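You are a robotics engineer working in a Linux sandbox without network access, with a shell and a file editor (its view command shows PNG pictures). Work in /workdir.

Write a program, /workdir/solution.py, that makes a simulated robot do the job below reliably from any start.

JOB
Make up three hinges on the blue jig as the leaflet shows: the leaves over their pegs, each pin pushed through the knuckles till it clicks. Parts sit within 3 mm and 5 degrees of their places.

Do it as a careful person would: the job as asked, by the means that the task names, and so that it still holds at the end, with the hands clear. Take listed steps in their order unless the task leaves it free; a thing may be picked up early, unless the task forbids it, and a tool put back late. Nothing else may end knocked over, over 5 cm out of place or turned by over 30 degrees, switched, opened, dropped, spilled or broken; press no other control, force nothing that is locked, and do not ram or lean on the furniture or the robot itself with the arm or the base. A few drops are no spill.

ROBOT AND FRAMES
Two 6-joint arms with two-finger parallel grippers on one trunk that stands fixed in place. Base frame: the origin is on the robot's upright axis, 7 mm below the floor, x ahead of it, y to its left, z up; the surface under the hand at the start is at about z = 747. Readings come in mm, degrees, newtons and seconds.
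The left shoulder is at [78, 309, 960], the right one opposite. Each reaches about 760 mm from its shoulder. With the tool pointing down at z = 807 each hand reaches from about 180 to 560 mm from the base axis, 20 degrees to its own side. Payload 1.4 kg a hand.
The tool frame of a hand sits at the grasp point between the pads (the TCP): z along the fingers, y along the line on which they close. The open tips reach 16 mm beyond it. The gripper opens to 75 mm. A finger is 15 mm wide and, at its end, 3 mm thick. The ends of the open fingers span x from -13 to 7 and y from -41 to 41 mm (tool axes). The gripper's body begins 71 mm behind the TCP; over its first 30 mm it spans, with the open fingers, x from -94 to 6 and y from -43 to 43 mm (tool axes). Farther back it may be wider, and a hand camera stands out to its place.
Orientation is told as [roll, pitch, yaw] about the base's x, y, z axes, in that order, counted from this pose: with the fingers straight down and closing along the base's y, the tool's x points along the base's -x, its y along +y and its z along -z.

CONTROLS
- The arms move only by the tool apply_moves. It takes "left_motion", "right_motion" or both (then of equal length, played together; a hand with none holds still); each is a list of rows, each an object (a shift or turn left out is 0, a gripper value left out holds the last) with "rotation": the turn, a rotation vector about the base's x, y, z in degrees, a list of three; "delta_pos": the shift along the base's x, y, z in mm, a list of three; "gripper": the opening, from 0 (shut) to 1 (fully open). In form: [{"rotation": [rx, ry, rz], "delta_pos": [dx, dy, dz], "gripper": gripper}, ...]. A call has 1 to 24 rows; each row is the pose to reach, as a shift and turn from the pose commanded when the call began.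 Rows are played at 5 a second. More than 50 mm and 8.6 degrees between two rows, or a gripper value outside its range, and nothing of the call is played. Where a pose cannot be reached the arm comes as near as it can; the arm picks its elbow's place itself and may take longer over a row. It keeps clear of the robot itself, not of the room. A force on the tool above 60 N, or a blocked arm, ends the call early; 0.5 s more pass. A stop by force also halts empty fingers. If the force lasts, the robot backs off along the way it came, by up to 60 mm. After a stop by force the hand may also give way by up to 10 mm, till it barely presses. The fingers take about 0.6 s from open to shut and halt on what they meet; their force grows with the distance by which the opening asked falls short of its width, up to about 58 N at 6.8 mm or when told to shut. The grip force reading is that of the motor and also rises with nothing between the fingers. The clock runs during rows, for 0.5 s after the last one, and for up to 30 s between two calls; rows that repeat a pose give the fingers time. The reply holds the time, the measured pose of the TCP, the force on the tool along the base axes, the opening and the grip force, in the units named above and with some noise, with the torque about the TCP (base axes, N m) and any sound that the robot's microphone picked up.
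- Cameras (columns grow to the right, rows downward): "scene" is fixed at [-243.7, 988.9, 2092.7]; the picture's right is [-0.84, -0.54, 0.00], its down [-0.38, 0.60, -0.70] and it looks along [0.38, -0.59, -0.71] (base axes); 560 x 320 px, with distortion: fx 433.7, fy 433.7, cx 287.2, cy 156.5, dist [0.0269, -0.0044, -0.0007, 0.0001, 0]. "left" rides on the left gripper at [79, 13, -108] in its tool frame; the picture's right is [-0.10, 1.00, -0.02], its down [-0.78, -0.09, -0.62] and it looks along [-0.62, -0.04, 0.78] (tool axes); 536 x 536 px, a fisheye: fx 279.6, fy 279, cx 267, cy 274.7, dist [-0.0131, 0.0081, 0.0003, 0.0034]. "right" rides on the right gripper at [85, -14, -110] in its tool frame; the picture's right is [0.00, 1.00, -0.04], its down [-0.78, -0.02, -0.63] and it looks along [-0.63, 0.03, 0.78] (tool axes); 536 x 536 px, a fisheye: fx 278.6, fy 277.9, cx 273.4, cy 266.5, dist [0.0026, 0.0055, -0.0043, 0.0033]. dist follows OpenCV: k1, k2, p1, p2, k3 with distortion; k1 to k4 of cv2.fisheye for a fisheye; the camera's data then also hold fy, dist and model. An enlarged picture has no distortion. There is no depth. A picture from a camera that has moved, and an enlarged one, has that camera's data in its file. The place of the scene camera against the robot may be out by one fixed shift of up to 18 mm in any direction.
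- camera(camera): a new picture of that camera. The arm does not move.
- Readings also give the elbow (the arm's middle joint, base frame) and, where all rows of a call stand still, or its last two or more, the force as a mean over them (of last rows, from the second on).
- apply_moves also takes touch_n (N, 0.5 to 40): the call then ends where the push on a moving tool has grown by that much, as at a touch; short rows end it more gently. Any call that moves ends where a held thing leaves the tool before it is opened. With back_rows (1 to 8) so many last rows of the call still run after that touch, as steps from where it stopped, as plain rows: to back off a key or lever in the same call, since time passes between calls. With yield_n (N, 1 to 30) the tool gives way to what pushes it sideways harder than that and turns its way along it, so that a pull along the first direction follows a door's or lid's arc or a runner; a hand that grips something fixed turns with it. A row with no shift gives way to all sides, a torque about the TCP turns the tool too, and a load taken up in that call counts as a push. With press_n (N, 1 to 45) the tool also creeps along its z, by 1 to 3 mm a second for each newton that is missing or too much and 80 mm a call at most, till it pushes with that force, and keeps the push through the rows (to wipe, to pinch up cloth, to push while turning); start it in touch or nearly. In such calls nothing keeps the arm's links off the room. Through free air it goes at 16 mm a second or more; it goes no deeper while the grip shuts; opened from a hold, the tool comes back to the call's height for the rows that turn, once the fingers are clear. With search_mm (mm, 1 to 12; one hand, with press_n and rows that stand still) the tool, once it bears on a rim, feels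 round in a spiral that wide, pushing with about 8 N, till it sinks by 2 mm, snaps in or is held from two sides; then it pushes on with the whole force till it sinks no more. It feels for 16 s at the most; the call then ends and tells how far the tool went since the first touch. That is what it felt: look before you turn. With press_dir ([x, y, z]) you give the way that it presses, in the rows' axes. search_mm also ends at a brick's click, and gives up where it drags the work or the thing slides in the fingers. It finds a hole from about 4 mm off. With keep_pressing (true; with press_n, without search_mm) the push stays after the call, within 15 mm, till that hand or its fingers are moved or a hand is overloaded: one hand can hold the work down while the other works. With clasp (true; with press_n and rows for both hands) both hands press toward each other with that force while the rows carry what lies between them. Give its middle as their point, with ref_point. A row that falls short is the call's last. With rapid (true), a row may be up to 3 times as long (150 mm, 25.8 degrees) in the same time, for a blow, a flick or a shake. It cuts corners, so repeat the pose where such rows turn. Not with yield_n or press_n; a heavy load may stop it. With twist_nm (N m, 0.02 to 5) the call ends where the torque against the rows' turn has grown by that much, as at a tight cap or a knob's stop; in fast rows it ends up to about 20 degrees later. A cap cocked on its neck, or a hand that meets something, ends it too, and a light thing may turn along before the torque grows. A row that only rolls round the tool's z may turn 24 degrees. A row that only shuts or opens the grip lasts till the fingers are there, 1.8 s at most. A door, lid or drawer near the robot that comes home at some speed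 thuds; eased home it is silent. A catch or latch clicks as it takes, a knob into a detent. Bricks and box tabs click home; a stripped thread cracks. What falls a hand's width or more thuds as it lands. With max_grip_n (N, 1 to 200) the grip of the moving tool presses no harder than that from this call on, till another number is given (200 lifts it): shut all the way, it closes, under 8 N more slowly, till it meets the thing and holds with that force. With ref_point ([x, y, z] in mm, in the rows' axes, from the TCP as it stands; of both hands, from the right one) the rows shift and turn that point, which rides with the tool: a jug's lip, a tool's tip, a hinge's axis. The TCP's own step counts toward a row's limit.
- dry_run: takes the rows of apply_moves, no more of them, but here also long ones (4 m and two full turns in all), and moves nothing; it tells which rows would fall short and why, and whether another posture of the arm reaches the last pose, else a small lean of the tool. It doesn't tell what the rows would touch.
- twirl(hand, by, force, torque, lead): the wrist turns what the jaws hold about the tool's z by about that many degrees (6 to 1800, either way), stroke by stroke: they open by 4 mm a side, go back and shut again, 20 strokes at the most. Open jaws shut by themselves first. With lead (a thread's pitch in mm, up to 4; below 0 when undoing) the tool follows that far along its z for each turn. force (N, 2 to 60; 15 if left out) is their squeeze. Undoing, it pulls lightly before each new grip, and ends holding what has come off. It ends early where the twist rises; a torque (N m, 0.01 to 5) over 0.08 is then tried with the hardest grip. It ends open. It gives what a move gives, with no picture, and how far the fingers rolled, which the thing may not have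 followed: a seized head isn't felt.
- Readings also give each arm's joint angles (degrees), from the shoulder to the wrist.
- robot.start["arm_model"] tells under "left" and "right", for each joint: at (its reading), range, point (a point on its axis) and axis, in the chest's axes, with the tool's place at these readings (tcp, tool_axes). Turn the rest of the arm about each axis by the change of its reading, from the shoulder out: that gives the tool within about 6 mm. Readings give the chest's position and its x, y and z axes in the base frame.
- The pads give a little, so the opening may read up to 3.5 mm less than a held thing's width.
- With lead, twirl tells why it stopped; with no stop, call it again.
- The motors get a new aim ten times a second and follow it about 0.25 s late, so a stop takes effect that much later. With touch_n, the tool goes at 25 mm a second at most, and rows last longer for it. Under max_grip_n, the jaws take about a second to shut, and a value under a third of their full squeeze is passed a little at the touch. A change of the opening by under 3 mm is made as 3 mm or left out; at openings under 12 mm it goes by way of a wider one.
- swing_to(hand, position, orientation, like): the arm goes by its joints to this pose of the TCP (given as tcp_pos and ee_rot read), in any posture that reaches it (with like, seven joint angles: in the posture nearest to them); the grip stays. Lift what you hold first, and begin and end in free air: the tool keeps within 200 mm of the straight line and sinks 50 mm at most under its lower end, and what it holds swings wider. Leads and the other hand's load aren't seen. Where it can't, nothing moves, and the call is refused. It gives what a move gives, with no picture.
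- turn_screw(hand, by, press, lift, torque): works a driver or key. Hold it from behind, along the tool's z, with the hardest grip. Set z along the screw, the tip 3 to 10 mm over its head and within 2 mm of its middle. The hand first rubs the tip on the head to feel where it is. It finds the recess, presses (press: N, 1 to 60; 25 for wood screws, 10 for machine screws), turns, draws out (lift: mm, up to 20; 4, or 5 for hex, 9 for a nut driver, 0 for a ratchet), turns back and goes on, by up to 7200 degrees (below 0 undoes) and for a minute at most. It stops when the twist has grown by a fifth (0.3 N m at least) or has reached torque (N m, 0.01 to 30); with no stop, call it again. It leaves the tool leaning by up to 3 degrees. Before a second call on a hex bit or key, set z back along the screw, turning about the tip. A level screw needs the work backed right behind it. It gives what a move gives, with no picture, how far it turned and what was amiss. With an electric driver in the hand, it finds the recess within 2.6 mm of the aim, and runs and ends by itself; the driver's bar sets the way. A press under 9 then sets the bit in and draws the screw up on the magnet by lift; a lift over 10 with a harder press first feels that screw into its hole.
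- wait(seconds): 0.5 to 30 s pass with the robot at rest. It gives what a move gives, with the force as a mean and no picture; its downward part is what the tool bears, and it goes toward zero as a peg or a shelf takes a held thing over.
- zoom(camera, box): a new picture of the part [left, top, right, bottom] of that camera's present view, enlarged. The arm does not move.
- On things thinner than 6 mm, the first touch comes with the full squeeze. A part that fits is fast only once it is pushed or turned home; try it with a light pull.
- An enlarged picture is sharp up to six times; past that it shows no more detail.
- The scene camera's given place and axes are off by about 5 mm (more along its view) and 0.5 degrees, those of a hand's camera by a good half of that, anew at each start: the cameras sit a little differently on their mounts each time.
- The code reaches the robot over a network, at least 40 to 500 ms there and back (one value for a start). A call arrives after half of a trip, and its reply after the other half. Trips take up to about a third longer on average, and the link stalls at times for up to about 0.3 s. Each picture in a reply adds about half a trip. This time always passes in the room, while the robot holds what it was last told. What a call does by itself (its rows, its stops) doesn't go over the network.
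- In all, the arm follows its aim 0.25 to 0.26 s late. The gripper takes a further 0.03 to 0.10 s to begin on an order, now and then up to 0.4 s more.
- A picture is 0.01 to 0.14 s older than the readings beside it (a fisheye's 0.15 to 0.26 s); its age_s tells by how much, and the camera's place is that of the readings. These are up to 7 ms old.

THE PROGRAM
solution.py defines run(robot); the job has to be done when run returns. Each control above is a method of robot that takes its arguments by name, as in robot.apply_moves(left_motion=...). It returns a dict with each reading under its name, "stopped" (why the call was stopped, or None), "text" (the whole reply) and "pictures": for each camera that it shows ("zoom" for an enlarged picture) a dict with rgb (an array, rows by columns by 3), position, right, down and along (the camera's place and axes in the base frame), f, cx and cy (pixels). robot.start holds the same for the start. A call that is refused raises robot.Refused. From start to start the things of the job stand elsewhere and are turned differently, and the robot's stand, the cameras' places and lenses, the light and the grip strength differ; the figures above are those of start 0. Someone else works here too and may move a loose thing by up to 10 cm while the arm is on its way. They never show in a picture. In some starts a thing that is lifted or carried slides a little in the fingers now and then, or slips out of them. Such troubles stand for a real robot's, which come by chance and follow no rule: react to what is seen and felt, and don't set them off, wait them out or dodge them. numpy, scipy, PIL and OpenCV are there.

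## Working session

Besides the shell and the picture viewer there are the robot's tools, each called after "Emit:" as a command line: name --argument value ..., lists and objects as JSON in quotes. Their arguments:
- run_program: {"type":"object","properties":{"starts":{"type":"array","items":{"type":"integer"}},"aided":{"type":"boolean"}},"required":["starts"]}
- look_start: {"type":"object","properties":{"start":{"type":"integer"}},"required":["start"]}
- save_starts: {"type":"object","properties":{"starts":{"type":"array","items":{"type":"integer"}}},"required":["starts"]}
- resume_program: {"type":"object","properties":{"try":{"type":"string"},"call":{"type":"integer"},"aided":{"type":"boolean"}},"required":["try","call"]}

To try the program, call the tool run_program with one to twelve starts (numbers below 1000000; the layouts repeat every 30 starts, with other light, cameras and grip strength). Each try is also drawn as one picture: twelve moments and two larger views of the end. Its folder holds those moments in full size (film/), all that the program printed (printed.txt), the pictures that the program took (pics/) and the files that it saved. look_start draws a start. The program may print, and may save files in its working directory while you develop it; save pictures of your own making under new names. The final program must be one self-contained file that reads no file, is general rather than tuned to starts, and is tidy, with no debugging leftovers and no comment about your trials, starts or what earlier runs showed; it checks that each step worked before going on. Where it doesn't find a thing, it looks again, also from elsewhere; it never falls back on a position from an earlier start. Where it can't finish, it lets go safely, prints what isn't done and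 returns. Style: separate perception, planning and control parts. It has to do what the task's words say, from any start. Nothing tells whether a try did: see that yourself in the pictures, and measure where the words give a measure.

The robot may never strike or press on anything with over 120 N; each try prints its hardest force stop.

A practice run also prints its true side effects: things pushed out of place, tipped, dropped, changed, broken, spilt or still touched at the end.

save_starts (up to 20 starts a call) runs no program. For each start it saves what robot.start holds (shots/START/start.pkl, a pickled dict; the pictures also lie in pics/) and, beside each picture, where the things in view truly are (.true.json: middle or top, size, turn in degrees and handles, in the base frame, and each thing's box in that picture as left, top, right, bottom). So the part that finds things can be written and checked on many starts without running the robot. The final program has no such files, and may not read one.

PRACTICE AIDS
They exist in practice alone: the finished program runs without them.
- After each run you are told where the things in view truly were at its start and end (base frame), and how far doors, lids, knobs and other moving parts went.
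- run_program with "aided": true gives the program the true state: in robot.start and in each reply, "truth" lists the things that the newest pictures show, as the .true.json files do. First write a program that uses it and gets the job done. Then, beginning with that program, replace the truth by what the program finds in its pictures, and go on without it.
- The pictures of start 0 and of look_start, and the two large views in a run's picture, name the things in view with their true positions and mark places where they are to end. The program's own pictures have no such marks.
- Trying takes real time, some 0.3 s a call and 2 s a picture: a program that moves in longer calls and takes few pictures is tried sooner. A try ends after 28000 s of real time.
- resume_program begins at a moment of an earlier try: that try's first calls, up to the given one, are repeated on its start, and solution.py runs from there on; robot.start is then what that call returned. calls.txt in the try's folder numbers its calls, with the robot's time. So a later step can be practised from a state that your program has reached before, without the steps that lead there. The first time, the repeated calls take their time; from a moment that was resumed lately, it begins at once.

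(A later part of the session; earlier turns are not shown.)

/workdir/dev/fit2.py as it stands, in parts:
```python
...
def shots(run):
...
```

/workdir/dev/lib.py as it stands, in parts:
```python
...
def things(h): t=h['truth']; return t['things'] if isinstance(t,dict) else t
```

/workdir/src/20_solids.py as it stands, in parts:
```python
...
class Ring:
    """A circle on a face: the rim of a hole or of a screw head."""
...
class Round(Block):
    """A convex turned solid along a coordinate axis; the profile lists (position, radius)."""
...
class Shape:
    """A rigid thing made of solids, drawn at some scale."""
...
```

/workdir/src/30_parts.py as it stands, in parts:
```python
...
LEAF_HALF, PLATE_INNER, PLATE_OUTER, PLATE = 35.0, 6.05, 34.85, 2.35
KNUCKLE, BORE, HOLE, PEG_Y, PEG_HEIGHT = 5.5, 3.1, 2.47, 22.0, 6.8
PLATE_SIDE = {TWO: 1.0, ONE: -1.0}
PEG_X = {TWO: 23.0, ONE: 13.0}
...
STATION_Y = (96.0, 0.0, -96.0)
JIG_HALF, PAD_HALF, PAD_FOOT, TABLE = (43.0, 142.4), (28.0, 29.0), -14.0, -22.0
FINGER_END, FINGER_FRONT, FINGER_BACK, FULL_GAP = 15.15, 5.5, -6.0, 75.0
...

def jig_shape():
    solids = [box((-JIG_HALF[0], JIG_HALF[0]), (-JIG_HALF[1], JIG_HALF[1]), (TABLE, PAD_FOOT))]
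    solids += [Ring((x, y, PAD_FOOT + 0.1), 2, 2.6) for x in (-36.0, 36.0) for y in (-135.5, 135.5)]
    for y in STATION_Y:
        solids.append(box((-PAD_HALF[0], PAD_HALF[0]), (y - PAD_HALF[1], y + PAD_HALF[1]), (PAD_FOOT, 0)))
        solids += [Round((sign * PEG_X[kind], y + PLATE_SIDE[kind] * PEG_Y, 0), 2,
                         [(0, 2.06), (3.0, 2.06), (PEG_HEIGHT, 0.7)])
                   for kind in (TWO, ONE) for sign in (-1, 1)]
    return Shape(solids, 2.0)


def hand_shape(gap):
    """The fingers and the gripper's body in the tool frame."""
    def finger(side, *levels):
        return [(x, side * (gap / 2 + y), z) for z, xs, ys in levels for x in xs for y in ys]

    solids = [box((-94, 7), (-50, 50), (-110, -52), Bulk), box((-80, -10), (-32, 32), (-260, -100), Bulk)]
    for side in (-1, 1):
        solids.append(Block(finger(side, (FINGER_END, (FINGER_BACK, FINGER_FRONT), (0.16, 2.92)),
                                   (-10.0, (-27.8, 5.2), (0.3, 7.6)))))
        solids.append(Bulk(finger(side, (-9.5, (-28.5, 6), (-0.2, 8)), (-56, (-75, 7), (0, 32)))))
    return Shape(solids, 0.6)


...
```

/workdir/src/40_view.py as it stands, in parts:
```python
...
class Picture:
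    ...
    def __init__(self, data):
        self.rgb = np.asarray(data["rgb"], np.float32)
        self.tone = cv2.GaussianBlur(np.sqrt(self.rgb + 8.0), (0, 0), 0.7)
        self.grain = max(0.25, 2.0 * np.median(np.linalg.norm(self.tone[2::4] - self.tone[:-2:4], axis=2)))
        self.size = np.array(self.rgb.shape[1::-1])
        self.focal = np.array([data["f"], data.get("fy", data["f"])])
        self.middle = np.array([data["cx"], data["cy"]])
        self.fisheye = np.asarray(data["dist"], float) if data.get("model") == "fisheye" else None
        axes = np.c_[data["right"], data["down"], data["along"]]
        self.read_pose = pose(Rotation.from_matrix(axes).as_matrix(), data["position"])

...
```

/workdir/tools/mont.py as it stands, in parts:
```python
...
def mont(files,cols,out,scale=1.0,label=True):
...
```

```bash
cd /workdir && cat dev/lib.py dev/expl.py; cat solution.py | tail -120
```

```text
import os; os.environ["OPENBLAS_NUM_THREADS"]="1"
import sys,pickle,glob,time,os
for f in sorted(glob.glob('/workdir/src/*.py')): exec(compile(open(f).read(),f,'exec'))
exec(open('/workdir/dev/shapefit.py').read().split('\n',2)[2])
exec(open('/workdir/dev/fit2.py').read().split('\n',1)[1].split("def fingers")[0])
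S=[0,1,2,3,5,6,7,8,9,10,11,14]
def things(h): t=h['truth']; return t['things'] if isinstance(t,dict) else t
import pickle, time, os
np.set_printoptions(precision=2,suppress=True,linewidth=170)
LOG=[]
class X:
    def __init__(s,robot):
        s.robot=robot; s.cmd={k:pose(DOWN,robot.start[k+'_tcp_pos']) for k in SG}; s.log('start',robot.start)
    def log(s,tag,r): LOG.append((tag,{k:s.cmd[k].copy() for k in SG},r))
    def play(s,side,Ts,g=None,tag='',**kw):
        A=s.cmd[side]; out=[]
        for T in Ts:
            row={'delta_pos':list(map(float,T[:3,3]-A[:3,3])),'rotation':list(map(float,Rot.from_matrix(T[:3,:3]@A[:3,:3].T).as_rotvec(degrees=True)))}
            if g is not None: row['gripper']=g
            out.append(row)
        r=s.robot.apply_moves(**{side+'_motion':out},**kw); s.cmd[side]=T; s.log('go '+side,r)
        print(tag,r['time'],np.array(r[side+'_tcp_pos']),np.round(np.array(r[side+'_tcp_pos'])-T[:3,3],1),np.round(read_q(r,side)-(ik(T,side) if ik(T,side) is not None else np.nan),2),r[side+'_ft_force'],r['stopped'] or '')
        return r
    def go(s,side,T,g=None,n=None,**kw):
        A=s.cmd[side]; rv=Rot.from_matrix(T[:3,:3]@A[:3,:3].T).as_rotvec(); dp=T[:3,3]-A[:3,3]
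        n=n or int(min(24,max(1,np.ceil(np.linalg.norm(dp)/25),np.ceil(np.degrees(np.linalg.norm(rv))/5))))
        return s.play(side,[pose(Rot.from_rotvec(rv*k/n).as_matrix()@A[:3,:3],A[:3,3]+dp*k/n) for k in range(1,n+1)],g,**kw)
    def pic(s,side,box=None):
        r=s.robot.camera(camera=side) if box is None else s.robot.zoom(camera=side,box=box)
        s.log('pic '+side,r); return r
    def save(s): pickle.dump(LOG,open('log.pkl','wb'))
def proj(p,P):
    import cv2
    v=(np.atleast_2d(P)-p['position'])@np.c_[p['right'],p['down'],p['along']]
    K=np.array([[p['f'],0,p['cx']],[0,p.get('fy',p['f']),p['cy']],[0,0,1.]])
    if p.get('model')=='fisheye': return cv2.fisheye.projectPoints(v[None],np.zeros(3),np.zeros(3),K,np.array(p['dist'],float))[0][0]
    return cv2.projectPoints(v,np.zeros(3),np.zeros(3),K,np.array(p.get('dist',[0,0,0,0]),float))[0][:,0]
def zoomat(x,cam,P,h,p=None):
    p=p or x.pic(cam)['pictures'][cam]
    u=proj(p,np.array(P,float))[0]; H,W=p['rgb'].shape[:2]
    u=np.clip(u,h,[W-h,H-h])
    x.pic(cam,[int(u[0]-h),int(u[1]-h),int(u[0]+h),int(u[1]+h)]); return p
import numpy as np
from scipy.spatial.transform import Rotation as Rot
DOWN = np.diag([-1.0, 1.0, -1.0])
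def rot(axis, deg): return Rot.from_euler(axis, deg, degrees=True).as_matrix()
def pose(R, p):
    T = np.eye(4); T[:3, :3] = R; T[:3, 3] = p; return T
def read_pose(r, side):
    return pose(rot('xyz', r[side + '_ee_rot']) @ DOWN, r[side + '_tcp_pos'])
SG = {'left': 1.0, 'right': -1.0}
L1, L2, BEND, L3, TOOL = 264.0, 252.24, 13.76, 74.0, np.array([44.0, 0, 166.3])
def read_q(r, side):
    a = np.array(r[side + '_joint angles'])[[0, 1, 3, 4, 5, 6]]
    s = SG[side]
    return np.array([-s * a[0], a[1], a[2], a[3], s * (a[4] - 90), s * a[5]])
def fk(q, side):
    Rz = rot('z', q[0])
    d = lambda a: np.array([np.sin(np.radians(a)), 0, np.cos(np.radians(a))])
    w = np.array([20., 0, 0]) + L1 * d(q[1]) + L2 * d(q[1] + q[2] - BEND) + L3 * d(q[1] + q[2] + q[3])
    R = Rz @ rot('y', q[1] + q[2] + q[3] - 180) @ rot('x', q[4]) @ rot('z', q[5]) @ DOWN
    return pose(R, np.array([60, 300 * SG[side], 960.]) + Rz @ w + R @ TOOL)
def ik(T, side):
    R = T[:3, :3]
    w = T[:3, 3] - R @ TOOL - np.array([60, 300 * SG[side], 960.])
    q0 = np.degrees(np.arctan2(w[1], w[0]))
    a, q4, q5 = Rot.from_matrix(rot('z', -q0) @ R @ DOWN).as_euler('YXZ', degrees=True)
    r = np.hypot(w[0], w[1]) - 20 + L3 * np.sin(np.radians(a)); z = w[2] + L3 * np.cos(np.radians(a))
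    c = (r * r + z * z - L1 * L1 - L2 * L2) / (2 * L1 * L2)
    if abs(c) > 1: return None
    e = np.arccos(c)
    q1 = np.degrees(np.arctan2(r, z) - np.arctan2(L2 * np.sin(e), L1 + L2 * np.cos(e)))
    q2 = np.degrees(e) + BEND
    return np.array([q0, q1, q2, a + 180 - q1 - q2, q4, q5])
def tool(p, yaw=0, pitch=0, roll=0):
    return pose(rot('z', yaw) @ rot('x', roll) @ rot('y', -pitch) @ DOWN, p)
import pickle, time, os
np.set_printoptions(precision=2,suppress=True,linewidth=170)
LOG=[]
class X:
    def __init__(s,robot):
        s.robot=robot; s.cmd={k:pose(DOWN,robot.start[k+'_tcp_pos']) for k in SG}; s.log('start',robot.start)
    def log(s,tag,r): LOG.append((tag,{k:s.cmd[k].copy() for k in SG},r))
    def play(s,side,Ts,g=None,tag='',**kw):
        A=s.cmd[side]; out=[]
        for T in Ts:
            row={'delta_pos':list(map(float,T[:3,3]-A[:3,3])),'rotation':list(map(float,Rot.from_matrix(T[:3,:3]@A[:3,:3].T).as_rotvec(degrees=True)))}
            if g is not None: row['gripper']=g
            out.append(row)
        r=s.robot.apply_moves(**{side+'_motion':out},**kw); s.cmd[side]=T; s.log('go '+side,r)

        return r
    def go(s,side,T,g=None,n=None,**kw):
        A=s.cmd[side]; rv=Rot.from_matrix(T[:3,:3]@A[:3,:3].T).as_rotvec(); dp=T[:3,3]-A[:3,3]
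        n=n or int(min(24,max(1,np.ceil(np.linalg.norm(dp)/25),np.ceil(np.degrees(np.linalg.norm(rv))/5))))
        return s.play(side,[pose(Rot.from_rotvec(rv*k/n).as_matrix()@A[:3,:3],A[:3,3]+dp*k/n) for k in range(1,n+1)],g,**kw)
    def pic(s,side,box=None):
        r=s.robot.camera(camera=side) if box is None else s.robot.zoom(camera=side,box=box)
        s.log('pic '+side,r); return r
    def save(s): pickle.dump(LOG,open('log.pkl','wb'))
def proj(p,P):
    import cv2
    v=(np.atleast_2d(P)-p['position'])@np.c_[p['right'],p['down'],p['along']]
    K=np.array([[p['f'],0,p['cx']],[0,p.get('fy',p['f']),p['cy']],[0,0,1.]])
    if p.get('model')=='fisheye': return cv2.fisheye.projectPoints(v[None],np.zeros(3),np.zeros(3),K,np.array(p['dist'],float))[0][0]
    return cv2.projectPoints(v,np.zeros(3),np.zeros(3),K,np.array(p.get('dist',[0,0,0,0]),float))[0][:,0]
def zoomat(x,cam,P,h,p=None):
    p=p or x.pic(cam)['pictures'][cam]
    u=proj(p,np.array(P,float))[0]; H,W=p['rgb'].shape[:2]
    u=np.clip(u,h,[W-h,H-h])
    x.pic(cam,[int(u[0]-h),int(u[1]-h),int(u[0]+h),int(u[1]+h)]); return p
def run(robot):
    x=X(robot); th=robot.start['truth']; th=th['things'] if isinstance(th,dict) else th
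    pins=sorted([t for t in th if t['name']=='hinge pin'],key=lambda t:t['centre'][1]); leaves=[t for t in th if t['name'].endswith('leaf')]
    s=pins[1]['size'][2]/81; yaw=pins[1]['yaw']+90; Rj=rot('z',yaw); J=np.array(pins[1]['centre'])+Rj@np.array([63.7,261.5,3])*s
    def reach(side,p,yw,pitch):
        for pt in range(pitch,41,2):
            T=tool(p,yw,pt); q=ik(T,side)
            if q is not None and q[2]>30 and abs(q[3])<86 and abs(q[5])<115: return T
    def look(side,p,yw,pitch,z=None,g=None):
        T=reach(side,p,yw,pitch)
        if T is None: return
        q0,q1=ik(x.cmd[side],side),ik(T,side); n=int(max(3,np.abs(q1-q0).max()/4,np.linalg.norm(T[:3,3]-x.cmd[side][:3,3])/25))+1
        Ts=[fk(q0+(q1-q0)*k/n,side) for k in range(1,n+1)]+[T]
        for i in range(0,len(Ts),24): x.play(side,Ts[i:i+24],g)
        pc=x.pic(side)['pictures'][side]
        if z: zoomat(x,side,(read_pose(LOG[-2][2],side)@[0,0,z[0],1])[:3],z[1],pc)
        return pc
    x.go('right',tool([280,-430,960]))
    for side in ('left','right'):
        g=SG[side]; a=g*95
        look(side,[300,g*300,930],0,0)
        look(side,[450,g*150,930],0,25)
        look(side,J+Rj@[-190,a,90],yaw,0,(8,85)); look(side,J+Rj@[-190,a,90],yaw,0,(8,45),0.25)
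        look(side,J+Rj@[-90,a,150],yaw,12,g=1.0)
        look(side,J+Rj@[-50,a,90],yaw-g*45,5)
        look(side,J+Rj@[-40,a,60],yaw+g*20,24)
        look(side,J+Rj@[0,a,35],yaw,20)
        pc=look(side,J+Rj@[-10,0,45],yaw,26)
        look(side,J+Rj@[0,g*200,110],yaw,24)
        look(side,J+Rj@[20,g*300*s,110],yaw,20)
        for t in [t for t in leaves if (t['centre'][1]-J[1])*g>0][:2]: look(side,np.array(t['centre'])+[0,0,50],(t['yaw']+180)%180-90,20,(30,110))
        if side=='right':
            look(side,np.array(pins[1]['centre'])+[0,0,100],yaw,15); look(side,np.array(pins[1]['centre'])+Rj@[-30,0,45],yaw,22,(20,110))
        look(side,[280,g*430,960],0,0)
    zoomat(x,'scene',J+Rj@[240,0,120],int(robot.start['pictures']['scene']['f']*190/np.linalg.norm(J+[240,0,120]-robot.start['pictures']['scene']['position'])))
    x.save()
```

```bash
cd /workdir && cat dev/fit4.py dev/fit5.py dev/fit6.py
```

```text
exec(open('/workdir/dev/lib.py').read())
R={}
for s in S:
    H=shots(f'008_start{s}'); th=things(H[0]); sc=([t['size'][2] for t in th if t['name']==PIN][0]+[t['size'][2] for t in th if t['name']==TWO][0])/151
    jig=SHAPES['jig'].scaled(sc); line=''; X={}
    for i in (3,21):
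        pc=Picture(H[i]['data']); X[H[i]['side']]=Fit(pc,hand_shape(75),inv(pc.read_pose)@H[i]['tool'],[3,2,4,.2,.2,.2]).pose
    out=[]
    for i,h in enumerate(H):
        if i%18 not in (1,6,7,8,9,10,11) or i>30: continue
        pc=Picture(h['data']); t=time.time(); cov=[(hand_shape(h['gap']),X[h['side']],1.5)]
        f=find_jig(pc,pc.read_pose,750,jig,cov); m=' '
        if f is None and out:
            m='*'; f=Fit(pc,jig,inv(pc.read_pose)@last,[6,6,6,2,2,2],cov); f=Fit(pc,jig,f.pose,[2,2,2,1,1,1],cov)
        line+=f' {f.score:.2f}{m}' if f else ' none '
        if f and f.score>.5: last=pc.read_pose@f.pose; out.append((i,f.pose,f.score,f.doubt))
    print(s,round(sc,3),line,round(time.time()-t,2)); R[s]=(sc,X,out)
pickle.dump(R,open('/tmp/jigfits.pkl','wb'))
exec(open('/workdir/dev/lib.py').read())
R=pickle.load(open('/tmp/jigfits.pkl','rb'))
def jig(p):
    S=[box((-p['bx0'],p['bx']),(-p['by0'],p['by']),(-p['h']-p['bh'],-p['h']))]
    for a,b in itertools.product((-1,1),(-1,1)): S.append(Ring((p['so']+a*p['sx'],b*p['sy'],-p['h']+.15),2,p['sr']))
    for k in (-1,0,1):
        y=k*p['d']; S.append(box((-p['ax0'],p['ax']),(y-p['ay0'],y+p['ay']),(-p['h'],0)))
        for x,yy in ((p['w'],p['py']),(-p['w'],p['py']),(p['n'],-p['py']),(-p['n'],-p['py'])):
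            S.append(Round((x,y+yy,0),2,[(0,p['pr']),(p['p1'],p['pr']),(p['p2'],p['pt'])]))
    return Shape(S,1.2)
for group in ((1,5,7),(8,6,11)):
    p=dict(bx=43,bx0=43,by=142.4,by0=142.4,h=14,bh=8,sx=36,so=0,sy=135.5,sr=2.6,d=96,ax=28,ax0=28,ay=29,ay0=29,w=23,n=13,py=22,pr=2.06,p1=3,p2=6.8,pt=.7); V=[]
    for s in group:
        H=shots(f'008_start{s}'); sc,X,out=R[s]
        for i,T,score,d in out:
            if i%18 in (7,8,9,10): V.append([Picture(H[i]['data']),pose(T[:3,:3],T[:3,3]/sc)])
    fitshape(jig,p,[k for k in p if k!='d'],V,(3,2,2,2))
exec(open('/workdir/dev/lib.py').read())
R=pickle.load(open('/tmp/jigfits.pkl','rb'))
def loads(q):
    a=np.radians([q[1],q[1]+q[2]-FOREARM_BEND]); T=forward(np.r_[0,q[1:]],'left'); c=T[:3,:3]@[0.1,0,1]; lean=np.radians(q[1]+q[2]+q[3])
    w=.6*np.sin(lean)+.4*c[0]
    return np.array([0,.55*np.sin(a[0])+.35*np.sin(a[1])+.1*w,.8*np.sin(a[1])+.2*w,w,-c[1],0])
for s in S:
    H=shots(f'008_start{s}'); sc,X,out=R[s]
    D=[(H[i]['side'],joints(H[i]['tool'],H[i]['side']),T) for i,T,_,_ in out]
    def res(x,sg,raw=False):
        J=flat(*x[:4]); o=[]
        for side,q,T in D:
            k=x[5:].reshape(2,-1)[int(side=='right')]
            tool=nudged(forward(q+k[:6]+k[6:12]*loads(q),side),np.r_[k[12:15],0,0,0])@nudged(np.eye(4),k[15:21])
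            seen=J@inv(pose(T[:3,:3],T[:3,3]*x[4]))@X[side]
            o.append(step_between(tool,seen))
        if raw: return np.array(o)
        return np.r_[(np.array(o)/[1,1,1,.3,.3,.3]).ravel(),x[5:]/np.tile(sg,2)]
    for name,sg in (('off',[3]*6+[1e-3]*15),('all',[3]*6+[2]*6+[2]*3+[1]*3+[.2]*3)):
        r=least_squares(res,np.r_[500,0,770,0,1,np.zeros(42)],args=(np.array(sg),)); e=res(r.x,0,True)
        print(s,name,'scale',round(r.x[4],3),'rms',e.std(0),'z',round(r.x[2]-np.mean([t['centre'][2] for t in things(H[0]) if t['name']!='hinge leaflet']),1))
    for k in r.x[5:].reshape(2,-1): print('     ',np.round(k[:6],1),np.round(k[7:11],1),np.round(k[12:18],1))
```

```bash
cd /workdir && sed -i 's/self.middle = np.array(\[data\["cx"\], data\["cy"\]\])/self.middle = np.array([data["cx"], data["cy"]]) - 0.5/' src/40_view.py && grep -n middle src/40_view.py && cat dev/shapefit.py dev/fit2.py && time python dev/fit4.py && time python dev/fit5.py && time python dev/fit6.py
```

```text
18:        self.middle = np.array([data["cx"], data["cy"]]) - 0.5
25:            return points[..., :2] / np.maximum(points[..., 2:], 1e-6) * self.focal + self.middle
29:        return points[..., :2] * (bent / out)[..., None] * self.focal + self.middle
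import sys,pickle,glob
for f in ('00_head','10_geom','20_solids','40_view'): exec(open(f'/workdir/src/{f}.py').read())
sys.path.insert(0,'/workdir/tools'); from mont import mont
np.set_printoptions(precision=2,suppress=True,linewidth=170)
def pics(run):
    L=pickle.load(open(f'/workdir/runs/{run}/log.pkl','rb')); out=[]
    for tag,cmd,r in L:
        if tag.startswith('pic'):
            (k,p),=r['pictures'].items(); out.append((tag[4:],k,p))
    return out
def draw(pic,items,scale=2,crop=None,gain=1.0):
    im=cv2.resize(np.clip(pic.rgb*gain,0,255).astype(np.uint8),None,fx=scale,fy=scale,interpolation=cv2.INTER_CUBIC); U=[]
    for sh,T in items:
        P,D,O=sh.edges(inv(T)[:3,3]); uv=(pic.project(apply(T,P))+.5)*scale-.5; U.append(uv)
        for u,o in zip(uv,O):
            if np.abs(u).max()<5000: cv2.circle(im,(int(u[0]*16),int(u[1]*16)),16,(0,255,0) if o else (0,200,255),-1,cv2.LINE_AA,4)
    if crop:
        U=np.concatenate(U); c=((U.min(0)+U.max(0))/2).astype(int); c=np.clip(c,crop//2,np.array(im.shape[1::-1])-crop//2); im=im[c[1]-crop//2:c[1]+crop//2,c[0]-crop//2:c[0]+crop//2]
    return im
def fitshape(make,par,free,views,reaches=(10,6,4,3,2,2),prior=0.3):
    # views: list of [pic,T]; joint fit of the free shape values and all poses
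    for reach in reaches:
        sh=make(par); rows=[];dat=[]
        shs=[make({**par,k:par[k]+1e-3}) for k in free]
        for vi,(pic,T) in enumerate(views):
            eye=inv(T)[:3,3]
            raw=lambda s:stacked([p for so in s.solids for p in so.edges(eye,s.spacing)])
            P,D,O=raw(sh); ok=~sh.hides(eye,P)&pic.shows(apply(T,P))
            uv=pic.project(apply(T,P[ok])); t=unit(pic.project(apply(T,P[ok]+.01*D[ok]))-uv); n=t[:,::-1]*[1,-1]
            J=np.zeros((ok.sum(),len(free)+6*len(views)))
            for i,s2 in enumerate(shs):
                P2=raw(s2)[0]
                if len(P2)==len(P): J[:,i]=((pic.project(apply(T,P2[ok]))-uv)*n).sum(1)/1e-3
            for i in range(6): J[:,len(free)+6*vi+i]=((pic.project(apply(nudged(T,np.eye(6)[i]*1e-3),P[ok]))-uv)*n).sum(1)/1e-3
            off,st=pic.edges_near(uv,n,reach); rows.append((J,off,st,O[ok]))
        J,off,st,O=stacked(rows); x=np.zeros(J.shape[1])
        for sig in np.geomspace(reach*.6,max(.7,reach*.2),8):
            r=off-(J@x)[:,None]; w=(st**2/(st**2+.5**2))*np.sqrt(st)*np.exp(-.5*(r/sig)**2); k=w.argmax(1); i=np.arange(len(k))
            W=(st**2/(st**2+.5**2))[i,k]/(1+(r[i,k]/sig)**2)**2*np.where(O,1,.5); H=J.T@(J*W[:,None])+np.diag(np.r_[np.full(len(free),prior*reach**2),np.full(6*len(views),.01)])
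            x=np.linalg.solve(H,J.T@(W*off[i,k]))
        for j,k_ in enumerate(free): par[k_]+=x[j]
        for vi,v in enumerate(views): v[1]=nudged(v[1],x[len(free)+6*vi:][:6])
    print('rms',np.sqrt((W*r[i,k]**2).sum()/W.sum()),'inl',(W>.2).mean(),{k:(round(float(par[k]),2),round(float(s)*.5,2)) for k,s in zip(free,np.sqrt(np.diag(np.linalg.inv(H))))})
def pnp(pic,P,uv):
    K=np.array([[pic.focal[0],0,pic.middle[0]],[0,pic.focal[1],pic.middle[1]],[0,0,1]])
    ok,r,t=cv2.solvePnP(np.array(P,float),np.array(uv,float),K,None,flags=cv2.SOLVEPNP_SQPNP)
    return pose(cv2.Rodrigues(r)[0],t[:,0])
def onplane(pic,uv,z):
    d=np.c_[(np.array(uv,float)-pic.middle)/pic.focal,np.ones(len(uv))]@pic.read_pose[:3,:3].T; c=pic.read_pose[:3,3]
    return c+d*((z-c[2])/d[:,2])[:,None]
exec(open('/workdir/dev/shapefit.py').read())
def rpose(r,side): return pose(Rotation.from_euler('xyz',r[side+'_ee_rot'],degrees=True).as_matrix()@FINGERS_DOWN,r[side+'_tcp_pos'])
def shots(run):
    L=pickle.load(open(f'/workdir/runs/{run}/log.pkl','rb')); out=[]; last={}
    for tag,cmd,r in L:
        for s in SIDES:
            if s+'_tcp_pos' in r: last[s]=r
        if tag.startswith('pic') and tag[4:] in SIDES:
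            (k,p),=r['pictures'].items(); s=tag[4:]
            out.append(dict(side=s,kind=k,data=p,tool=rpose(last[s],s),gap=last[s][s+'_finger_gap'],cmd=cmd[s],truth=L[0][2].get('truth')))
    return out
def fingers(p,gap):
    S=[]
    for g in (-1,1):
        y=gap/2+p['dy']
        S.append(Block([(x,g*(y+t),z) for x,t,z in [(p['x0'],0,16),(6,0,16),(p['x0'],p['t0'],16),(6,p['t0'],16),(p['x2'],p['i1'],2),(6,p['i1'],2),(p['x2'],p['t1'],2),(6,p['t1'],2)]]))
    return Shape(S,.5)
FP=dict(dy=0,x0=-1,t0=2.5,x2=-14,t1=6,i1=0)
if __name__=='__main__':
    ims=[]
    for s in (5,11):
        H=shots(f'008_start{s}')
        for i in (3,5,23):
            h=H[i]; pc=Picture(h['data']); print(h['gap'],pc.focal,(inv(h['tool'])@pc.read_pose)[:3,3])
            ims.append(draw(pc,[(fingers(FP,h['gap']),inv(pc.read_pose)@h['tool'])],1.2,gain=2))
    mont(ims,3,'/tmp/m.png')
0 1.013  0.66  0.71  0.68  0.75* 0.74* 0.71  0.72* 0.71  0.70  0.62  0.73* 0.73  0.72  0.58  0.43
1 1.053  0.65  0.71  0.66* 0.72* 0.69* 0.71  0.64* 0.76  0.75  0.66  0.74  0.74  0.73  0.65* 0.56
2 1.04  0.57  0.61  0.61* 0.65  0.63  0.65  0.55  0.71  0.76  0.73* 0.74  0.75  0.75  0.68  0.19
3 1.026  0.63  0.65  0.63  0.67* 0.66  0.67  0.60* 0.63* 0.71  0.67* 0.73* 0.73  0.72  0.55* 0.97
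5 1.113  0.71  0.76  0.72* 0.75* 0.74* 0.76  0.70* 0.62* 0.66  0.59* 0.63* 0.66  0.67* 0.54* 0.64
6 1.046  0.69  0.73  0.69* 0.78* 0.75  0.77  0.73* 0.75  0.74  0.72* 0.74* 0.73  0.73  0.64* 0.9
7 1.073  0.69  0.74  0.70  0.76* 0.75* 0.76  0.69* 0.78  0.74  0.72* 0.74* 0.76* 0.74  0.71* 0.55
8 1.106  0.76  0.77  0.75* 0.70  0.72  0.76  0.71  0.20* 0.75  0.72  0.73* 0.75* 0.76  0.72* 0.14
9 1.086  0.65  0.72  0.67* 0.71* 0.70  0.72  0.64* 0.67  0.64  0.67* 0.68  0.68  0.71  0.58* 0.61
10 1.046  0.55  0.62  0.60* 0.69* 0.63  0.65  0.57  0.77  0.76  0.72* 0.72  0.75  0.76  0.66  0.18
11 1.04  0.68  0.73  0.70* 0.78* 0.76* 0.76  0.72* 0.66* 0.64  0.65* 0.74* 0.72  0.74  0.59* 0.53
14 1.013  none  0.72  0.68* 0.71* 0.74  0.72  0.67* 0.69  0.73  0.65* 0.74* 0.73  0.73  0.46* 0.56
rms 0.24436795660949692 inl 0.6971288354813557 {'bx': (43.36, 0.04), 'bx0': (42.87, 0.02), 'by': (142.42, 0.03), 'by0': (141.97, 0.03), 'h': (14.13, 0.02), 'bh': (7.37, 0.02), 'sx': (35.07, 0.04), 'so': (-0.93, 0.04), 'sy': (135.33, 0.03), 'sr': (2.33, 0.02), 'ax': (27.61, 0.03), 'ax0': (28.51, 0.02), 'ay': (29.49, 0.01), 'ay0': (29.0, 0.01), 'w': (22.78, 0.02), 'n': (12.76, 0.02), 'py': (21.99, 0.01), 'pr': (1.89, 0.01), 'p1': (3.0, 0.46), 'p2': (6.6, 0.04), 'pt': (1.07, 0.02)}
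rms 0.2429198964364316 inl 0.7105981690108528 {'bx': (43.16, 0.04), 'bx0': (42.88, 0.02), 'by': (142.35, 0.03), 'by0': (141.77, 0.03), 'h': (13.97, 0.02), 'bh': (7.45, 0.02), 'sx': (35.02, 0.04), 'so': (-1.05, 0.04), 'sy': (135.17, 0.03), 'sr': (2.32, 0.02), 'ax': (27.53, 0.03), 'ax0': (28.48, 0.02), 'ay': (29.47, 0.01), 'ay0': (28.96, 0.01), 'w': (22.8, 0.02), 'n': (12.73, 0.02), 'py': (21.98, 0.01), 'pr': (1.9, 0.01), 'p1': (3.0, 0.46), 'p2': (6.56, 0.04), 'pt': (1.06, 0.02)}
0 off scale 0.991 rms [0.86 1.67 1.42 0.24 0.94 0.18] z -5.9
0 all scale 0.987 rms [0.75 1.45 1.34 0.19 0.79 0.17] z -7.7
      [-1.   2.   1.2  0.2  0.5 -0.3] [-0.6  0.1  1.1 -2.5] [-0.   0.6 -0.1 -0.2  0.4  0.1]
      [ 0.6  4.6 -1.4  2.   0.1  2.5] [-2.7  1.2  0.4 -2.6] [ 0.  -0.6  0.1  0.4 -1.  -0.4]
1 off scale 1.0 rms [0.86 1.52 1.15 0.23 0.62 0.25] z -1.6
1 all scale 1.002 rms [0.83 1.36 1.09 0.17 0.46 0.24] z -4.0
      [ 0.1  2.9 -2.5  3.9  0.2  5.1] [-0.1  0.2  1.5 -1.8] [-0.   0.7 -0.6  1.3 -0.2 -0.2]
      [-0.4  0.1  0.7  1.2  0.8  1.2] [ 0.7  1.1 -1.7  0.6] [ 0.  -0.7  0.6  1.  -0.2 -0.7]
2 off scale 0.995 rms [0.78 0.76 0.93 0.23 0.61 0.17] z -6.8
2 all scale 0.993 rms [0.68 0.71 1.02 0.23 0.47 0.17] z -7.7
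      [ 0.4  1.2  1.4 -0.9 -1.7  0.5] [-0.1  0.8  0.1 -1.6] [ 0.   0.1 -0.   0.4  0.5 -0.3]
      [ 0.5  0.7  1.6 -2.5  1.  -0.3] [ 0.  1.  0. -2.] [-0.  -0.1  0.   0.5 -0.9 -0.2]
3 off scale 1.005 rms [1.55 1.17 2.04 0.33 0.64 0.21] z -5.5
3 all scale 1.005 rms [1.34 1.03 1.99 0.35 0.53 0.21] z -6.0
      [ 0.5  2.1 -0.1  0.6 -0.3  2. ] [-1.   1.   0.7 -0.3] [ 0.  -1.  -0.6  0.2  0.8  0.1]
      [ 0.5 -0.4  1.9 -0.5 -0.9 -1.7] [ 1.6 -0.3  0.2 -1.2] [-0.   1.   0.6  0.3  0.1 -0.6]
5 off scale 1.002 rms [1.17 1.16 1.54 0.33 0.64 0.25] z -5.4
5 all scale 1.002 rms [0.8  0.95 1.21 0.36 0.56 0.26] z -6.3
      [ 2.   1.8  0.7  0.6 -1.7 -1.2] [-1.   1.5  0.4 -1. ] [ 0.1 -0.9 -0.8  0.5  0.8 -0.1]
      [ 1.3  1.3  0.5 -0.4  0.2  1.4] [ 1.6 -1.7  0.4 -1.1] [-0.1  0.9  0.8 -0.   0.  -0.2]
6 off scale 1.006 rms [0.57 0.66 1.31 0.23 0.63 0.16] z -7.9
6 all scale 1.003 rms [0.51 0.57 1.31 0.25 0.49 0.16] z -8.0
      [-1.5  1.4  0.5 -2.8 -0.6  1.6] [ 0.1  0.5  0.9 -2.1] [-0.1 -0.3 -0.2 -0.1  0.4 -0.1]
      [-0.6  0.8  1.1 -0.4 -1.6  0.3] [ 0.4  1.1 -0.8 -2. ] [ 0.1  0.3  0.2  0.4 -0.5 -0.6]
7 off scale 1.0 rms [3.08 1.85 2.22 0.45 0.7  0.26] z -8.9
7 all scale 1.004 rms [2.39 1.68 1.66 0.44 0.71 0.26] z -8.8
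      [-2.1 -0.9  3.6 -6.  -2.  -3.5] [ 2.3 -2.6 -0.4 -0.3] [-0.2 -3.8  0.6  1.4  1.5 -0.2]
      [-2.9  2.8  0.   3.4 -1.3 -1.5] [-1.3  1.4  0.4 -1.3] [ 0.2  3.8 -0.6  1.  -0.3 -0.4]
8 off scale 0.997 rms [0.72 1.02 1.   0.32 0.63 0.17] z -6.0
8 all scale 0.994 rms [0.58 0.79 1.   0.36 0.52 0.17] z -6.6
      [-0.1  1.7  1.7  1.6  2.4 -2.1] [-0.8  0.9  0.1 -1.5] [ 0.1 -0.2 -0.4  0.2  0.9 -0.2]
      [ 2.   1.7  0.6  0.1 -0.1 -2. ] [-0.1  0.2  0.2 -2.1] [-0.1  0.2  0.4 -0.  -0.3 -0.2]
9 off scale 1.0 rms [0.79 0.98 1.12 0.29 0.71 0.16] z -7.3
9 all scale 0.999 rms [0.65 0.87 1.16 0.22 0.52 0.15] z -7.9
      [-1.4  1.7  1.4 -3.5 -0.7 -1.1] [-0.2 -1.2  2.3 -2.4] [-0.1 -0.1 -0.  -0.2  0.9 -0.1]
      [-0.2  0.2  1.7 -2.4 -1.2  0.2] [ 0.5  1.  -1.3  0.2] [ 0.1  0.1  0.   0.6 -0.5 -0.5]
10 off scale 1.008 rms [1.2  2.77 0.94 0.19 0.73 0.34] z -3.1
10 all scale 1.01 rms [1.01 2.31 0.95 0.18 0.56 0.32] z -3.4
      [ 1.6  3.7 -3.1  4.1  1.9  2. ] [-0.6 -0.7  2.1 -2.9] [ 0.2 -1.  -0.7  2.7  1.1 -0.3]
      [ 2.2 -0.3  1.1 -3.7 -1.2  0.2] [ 0.8 -0.2 -0.4  1. ] [-0.2  1.   0.7  1.4 -0.9 -1. ]
11 off scale 0.999 rms [0.67 1.14 1.06 0.31 0.67 0.14] z -7.0
11 all scale 1.0 rms [0.68 1.02 1.07 0.31 0.51 0.14] z -8.4
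      [-0.8  1.8  0.6 -1.9 -0.1  1.4] [-0.9  1.   0.6 -1.5] [-0.1  0.2 -0.7  0.4  0.9  0.2]
      [-1.3  1.5  0.7  1.   2.7  0.4] [ 0.7 -0.2 -0.3 -1.2] [ 0.1 -0.2  0.7  0.2 -0.4 -0.5]
14 off scale 0.995 rms [0.79 0.74 0.98 0.2  0.69 0.12] z -4.4
14 all scale 0.994 rms [0.7  0.57 1.01 0.2  0.58 0.12] z -5.1
      [ 0.9  2.5  0.5  2.3 -0.3  2.8] [-0.3 -1.  -0.2 -1.1] [ 0.   0.7 -0.1 -0.   0.1  0.1]
      [-0.   0.2  1.1 -2.1  2.4 -1.1] [ 0.7  0.6 -0.6 -0.3] [-0.  -0.7  0.1  0.7 -1.1 -0.6]
real	0m57.042s
user	0m55.871s
sys	0m0.804s

real	0m33.488s
user	0m32.379s
sys	0m0.819s

real	0m13.403s
user	0m13.235s
sys	0m0.130s
```

View /workdir/start0/pics/000_scene.png

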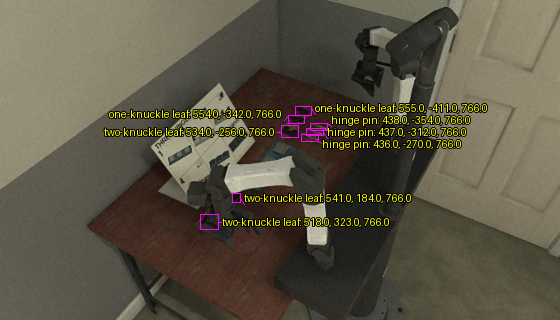

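```bash
cd /workdir && python - <<'E'
import re
s=open('src/30_parts.py').read()
old=s[s.index("def jig_shape"):s.index("def hand_shape")]
new='''def jig_shape():
    solids = [box((-42.9, 43.25), (-141.9, 142.4), (TABLE, PAD_FOOT))]
    solids += [Ring((x, y, PAD_FOOT + 0.15), 2, 2.33) for x in (-36.0, 34.0) for y in (-135.25, 135.25)]
    for y in STATION_Y:
        solids.append(box((-28.5, 27.55), (y - 29.0, y + 29.5), (PAD_FOOT, 0)))
        solids += [Round((sign * (PEG_X[kind] - 0.22), y + PLATE_SIDE[kind] * PEG_Y, 0), 2,
                         [(0, 1.9), (3.0, 1.9), (PEG_HEIGHT, 1.06)])
                   for kind in (TWO, ONE) for sign in (-1, 1)]
    return Shape(solids, 2.0)


'''
s=s.replace(old,new).replace("22.0, 6.8","22.0, 6.6").replace("(43.0, 142.4), (28.0, 29.0), -14.0, -22.0","(43.0, 142.2), (28.0, 29.2), -14.05, -21.5")
open('src/30_parts.py','w').write(s)
E
python dev/fit4.py && python dev/fit6.py | grep all
```

```text
0 1.013  0.70  0.75  0.71  0.79* 0.80* 0.77  0.76* 0.74  0.74  0.66  0.79* 0.77  0.77  0.70* 0.51
1 1.053  0.69  0.75  0.70* 0.77* 0.77* 0.77  0.69* 0.78  0.78  0.71  0.80  0.81  0.79  0.69* 0.5
2 1.04  0.59  0.63  0.64* 0.67  0.68  0.69  0.58  0.76  0.79  0.78* 0.79  0.80  0.79  0.72  0.16
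3 1.026  0.66  0.67  0.66  0.72* 0.70  0.72  0.64* 0.65* 0.74  0.72* 0.77* 0.78  0.77  0.58* 0.82
5 1.113  0.75  0.79  0.77* 0.79* 0.81* 0.80  0.74* 0.65* 0.69  0.62* 0.68* 0.71  0.69* 0.58* 0.49
6 1.046  0.73  0.76  0.74* 0.82* 0.80  0.80  0.76* 0.77  0.79  0.77* 0.78* 0.79  0.77  0.68* 0.82
7 1.073  0.71  0.78  0.76  0.80* 0.81* 0.80  0.72* 0.84  0.79  0.77* 0.80* 0.83* 0.80  0.78* 0.44
8 1.106  0.79  0.82  0.79* 0.78  0.79  0.80  0.74  0.21* 0.79  0.76  0.76* 0.81* 0.80  0.77* 0.12
9 1.086  0.67  0.74  0.69* 0.74* 0.76  0.76  0.67* 0.72  0.66  0.71* 0.73  0.73  0.76  0.62* 0.48
10 1.046  0.59  0.65  0.63* 0.74* 0.71  0.70  0.62  0.81  0.80  0.75* 0.76  0.80  0.79  0.69  0.15
11 1.04  0.73  0.76  0.75* 0.81* 0.82* 0.82  0.76* 0.68* 0.68  0.69* 0.79* 0.77  0.78  0.58* 0.46
14 1.013  none  0.75  0.70* 0.75* 0.79* 0.76  0.70* 0.74  0.76  0.71* 0.80* 0.80  0.79  0.48* 0.49
0 all scale 1.0 rms [0.46 0.57 0.56 0.09 0.24 0.1 ] z -2.3
1 all scale 1.006 rms [0.67 1.36 1.07 0.12 0.18 0.23] z 0.7
2 all scale 1.003 rms [0.41 0.58 0.52 0.13 0.2  0.14] z -2.9
3 all scale 1.012 rms [1.52 0.75 1.66 0.23 0.28 0.19] z -1.4
5 all scale 1.01 rms [0.38 0.67 0.66 0.17 0.22 0.12] z 0.3
6 all scale 1.011 rms [0.33 0.39 0.78 0.13 0.24 0.13] z -2.6
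7 all scale 1.016 rms [2.23 1.45 0.98 0.24 0.39 0.28] z -3.4
8 all scale 1.0 rms [0.39 0.75 0.72 0.19 0.23 0.11] z -2.1
9 all scale 1.008 rms [0.36 0.86 0.69 0.13 0.2  0.12] z -3.9
10 all scale 1.018 rms [0.84 2.2  0.52 0.16 0.31 0.32] z 0.5
11 all scale 1.009 rms [1.57 0.86 1.7  0.24 0.32 0.23] z -2.8
14 all scale 1.001 rms [0.47 0.48 0.62 0.12 0.3  0.13] z -1.6
```

```bash
cd /workdir && cat > /tmp/a.py <<'E'
exec(open('/workdir/dev/lib.py').read())
ims=[]
for s,idx in ((0,(1,11,12,30,35,36)),(5,(19,29,30,31,32,37))):
    H=shots(f'008_start{s}')
    ims+= [np.clip(H[i]['data']['rgb']*1.5,0,255).astype(np.uint8) for i in idx]
mont(ims,4,'/tmp/m.png',0.85)
print(things(H[0])[:3])
E
python /tmp/a.py
```

```text
[{'name': 'two-knuckle leaf', 'centre': [419.0, 527.0, 769.0], 'size': [45.0, 12.0, 78.0], 'yaw': -76.0, 'tilt': 90, 'foot_top_z': [763.0, 775.0]}, {'name': 'one-knuckle leaf', 'centre': [426.0, 457.0, 769.0], 'size': [45.0, 12.0, 78.0], 'yaw': -67.0, 'tilt': 90, 'foot_top_z': [763.0, 775.0]}, {'name': 'two-knuckle leaf', 'centre': [561.0, -54.0, 769.0], 'size': [45.0, 12.0, 78.0], 'yaw': -72.0, 'tilt': 90, 'foot_top_z': [763.0, 775.0]}]
```

View /tmp/m.png

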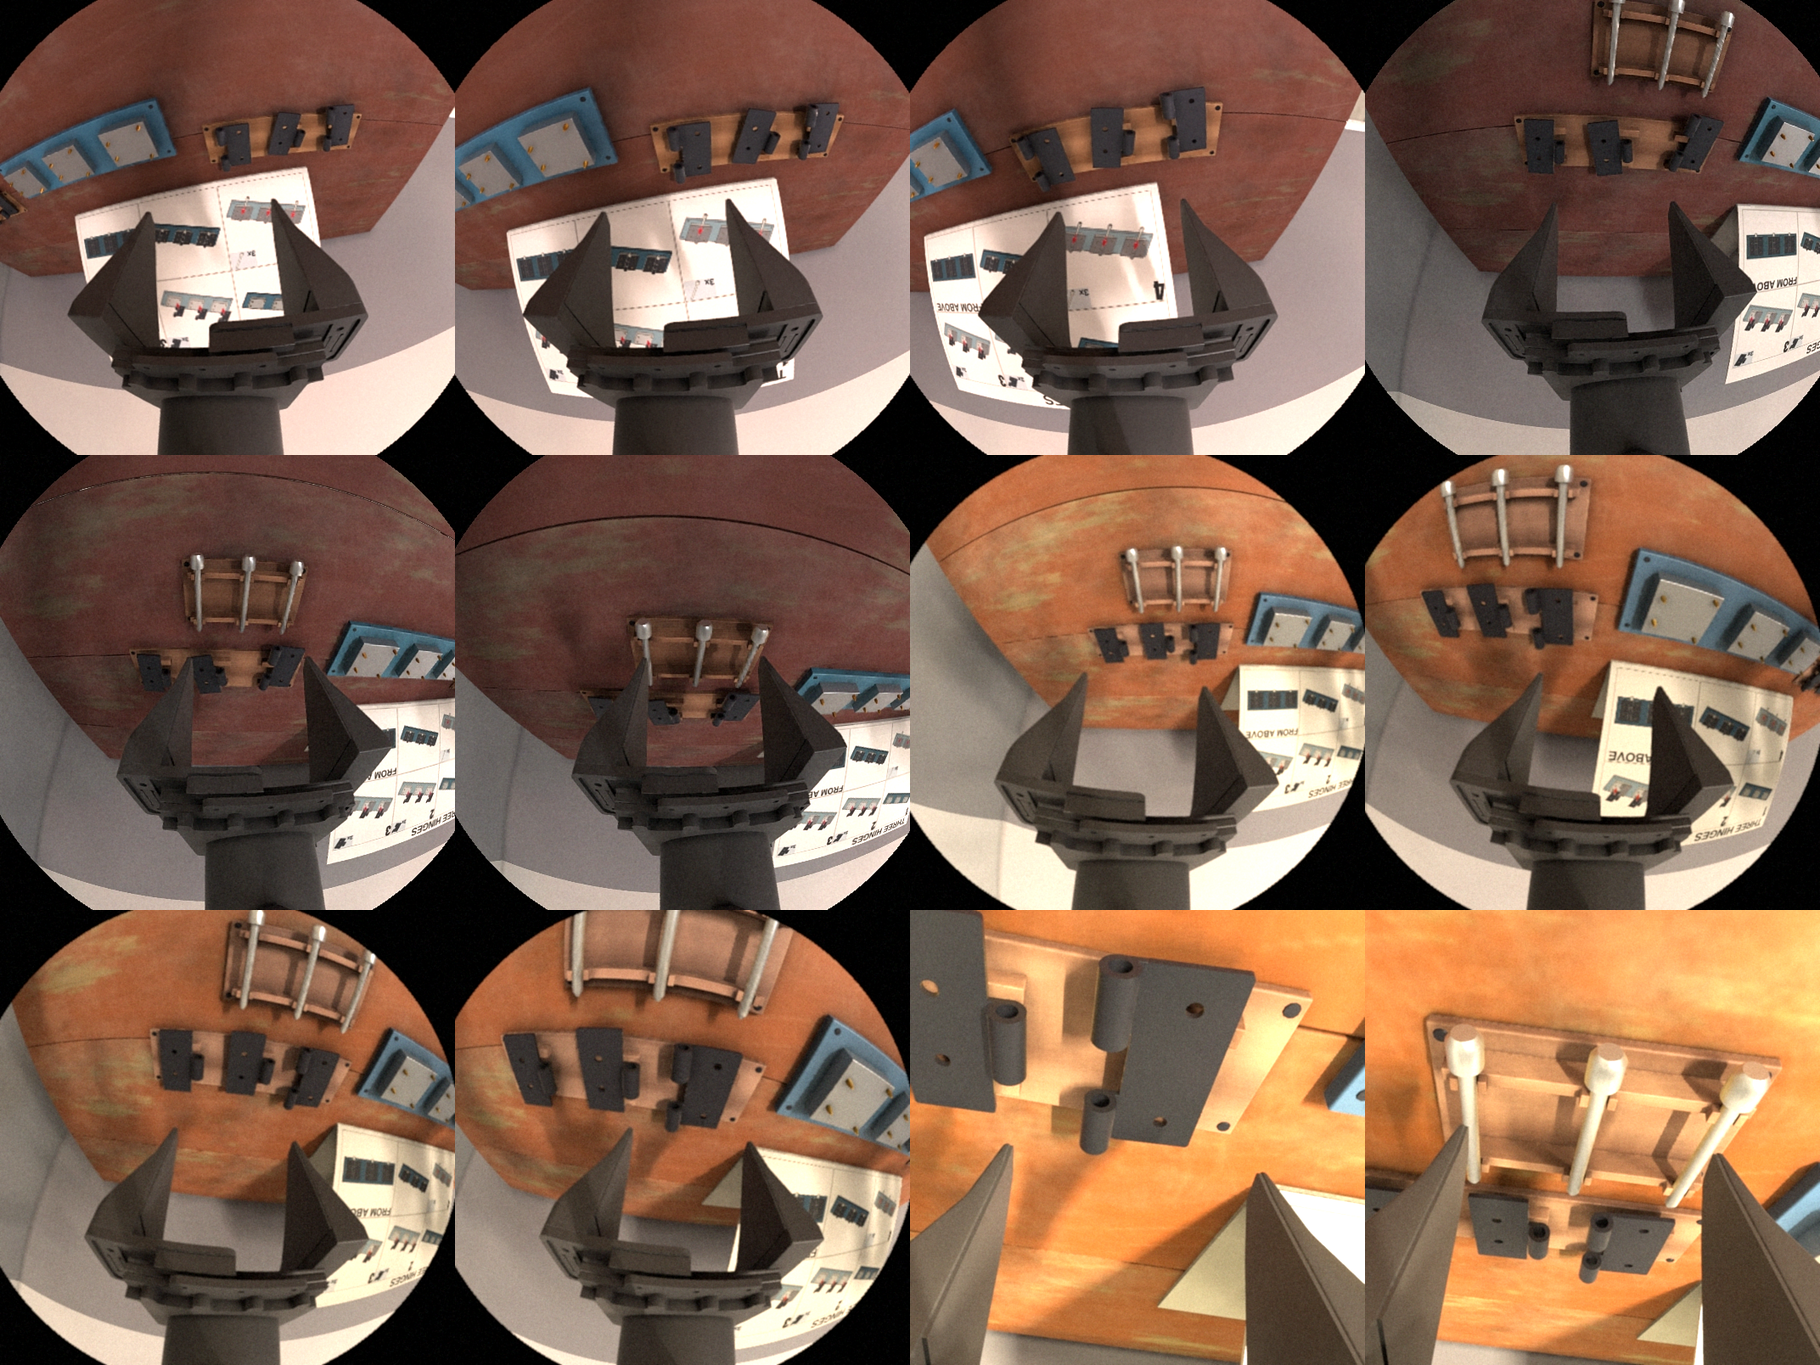

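```bash
cd /workdir && ls runs; wc -l runs/00[1-7]*/printed.txt; cat runs/006*/printed.txt | cut -c1-170 | head -90
```

```text
002_start1
003_start4
004_start4
005_start4
006_start4
007_start4
008_start0
008_start1
008_start10
008_start11
008_start14
008_start2
008_start3
008_start5
008_start6
008_start7
008_start8
008_start9
   13 runs/003_start4/printed.txt
  107 runs/004_start4/printed.txt
   67 runs/005_start4/printed.txt
   16 runs/006_start4/printed.txt
   16 runs/007_start4/printed.txt
  219 total
 2.2 [ 360.8  419.  1061.5] [-39.2  19.  -38.5] [  7.82 -15.51  25.96 -17.27 -13.34 -10.21] [-3.7, 0.5, -2.3] 
Traceback (most recent call last):
  File "solution.py", line 73, in run
    x.go('left',tool([400,400,1100],0,0,20),g=0.5); zoomat(x,'scene',[400,400,1100],40)
    ~~~~^^^^^^^^^^^^^^^^^^^^^^^^^^^^^^^^^^^^^^^^^^
  File "solution.py", line 54, in go
    return s.play(side,[pose(Rot.from_rotvec(rv*k/n).as_matrix()@A[:3,:3],A[:3,3]+dp*k/n) for k in range(1,n+1)],g,**kw)
           ~~~~~~^^^^^^^^^^^^^^^^^^^^^^^^^^^^^^^^^^^^^^^^^^^^^^^^^^^^^^^^^^^^^^^^^^^^^^^^^^^^^^^^^^^^^^^^^^^^^^^^^^^^^^^
  File "solution.py", line 49, in play
    print(tag,r['time'],np.array(r[side+'_tcp_pos']),np.round(np.array(r[side+'_tcp_pos'])-T[:3,3],1),np.round(read_q(r,side)-ik(T,side),2),r[side+'_ft_force'],r['stopped
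                                                                                                               ~~~~~~~~~~~~~~^~~~~~~~~~~
TypeError: unsupported operand type(s) for -: 'float' and 'NoneType'
```

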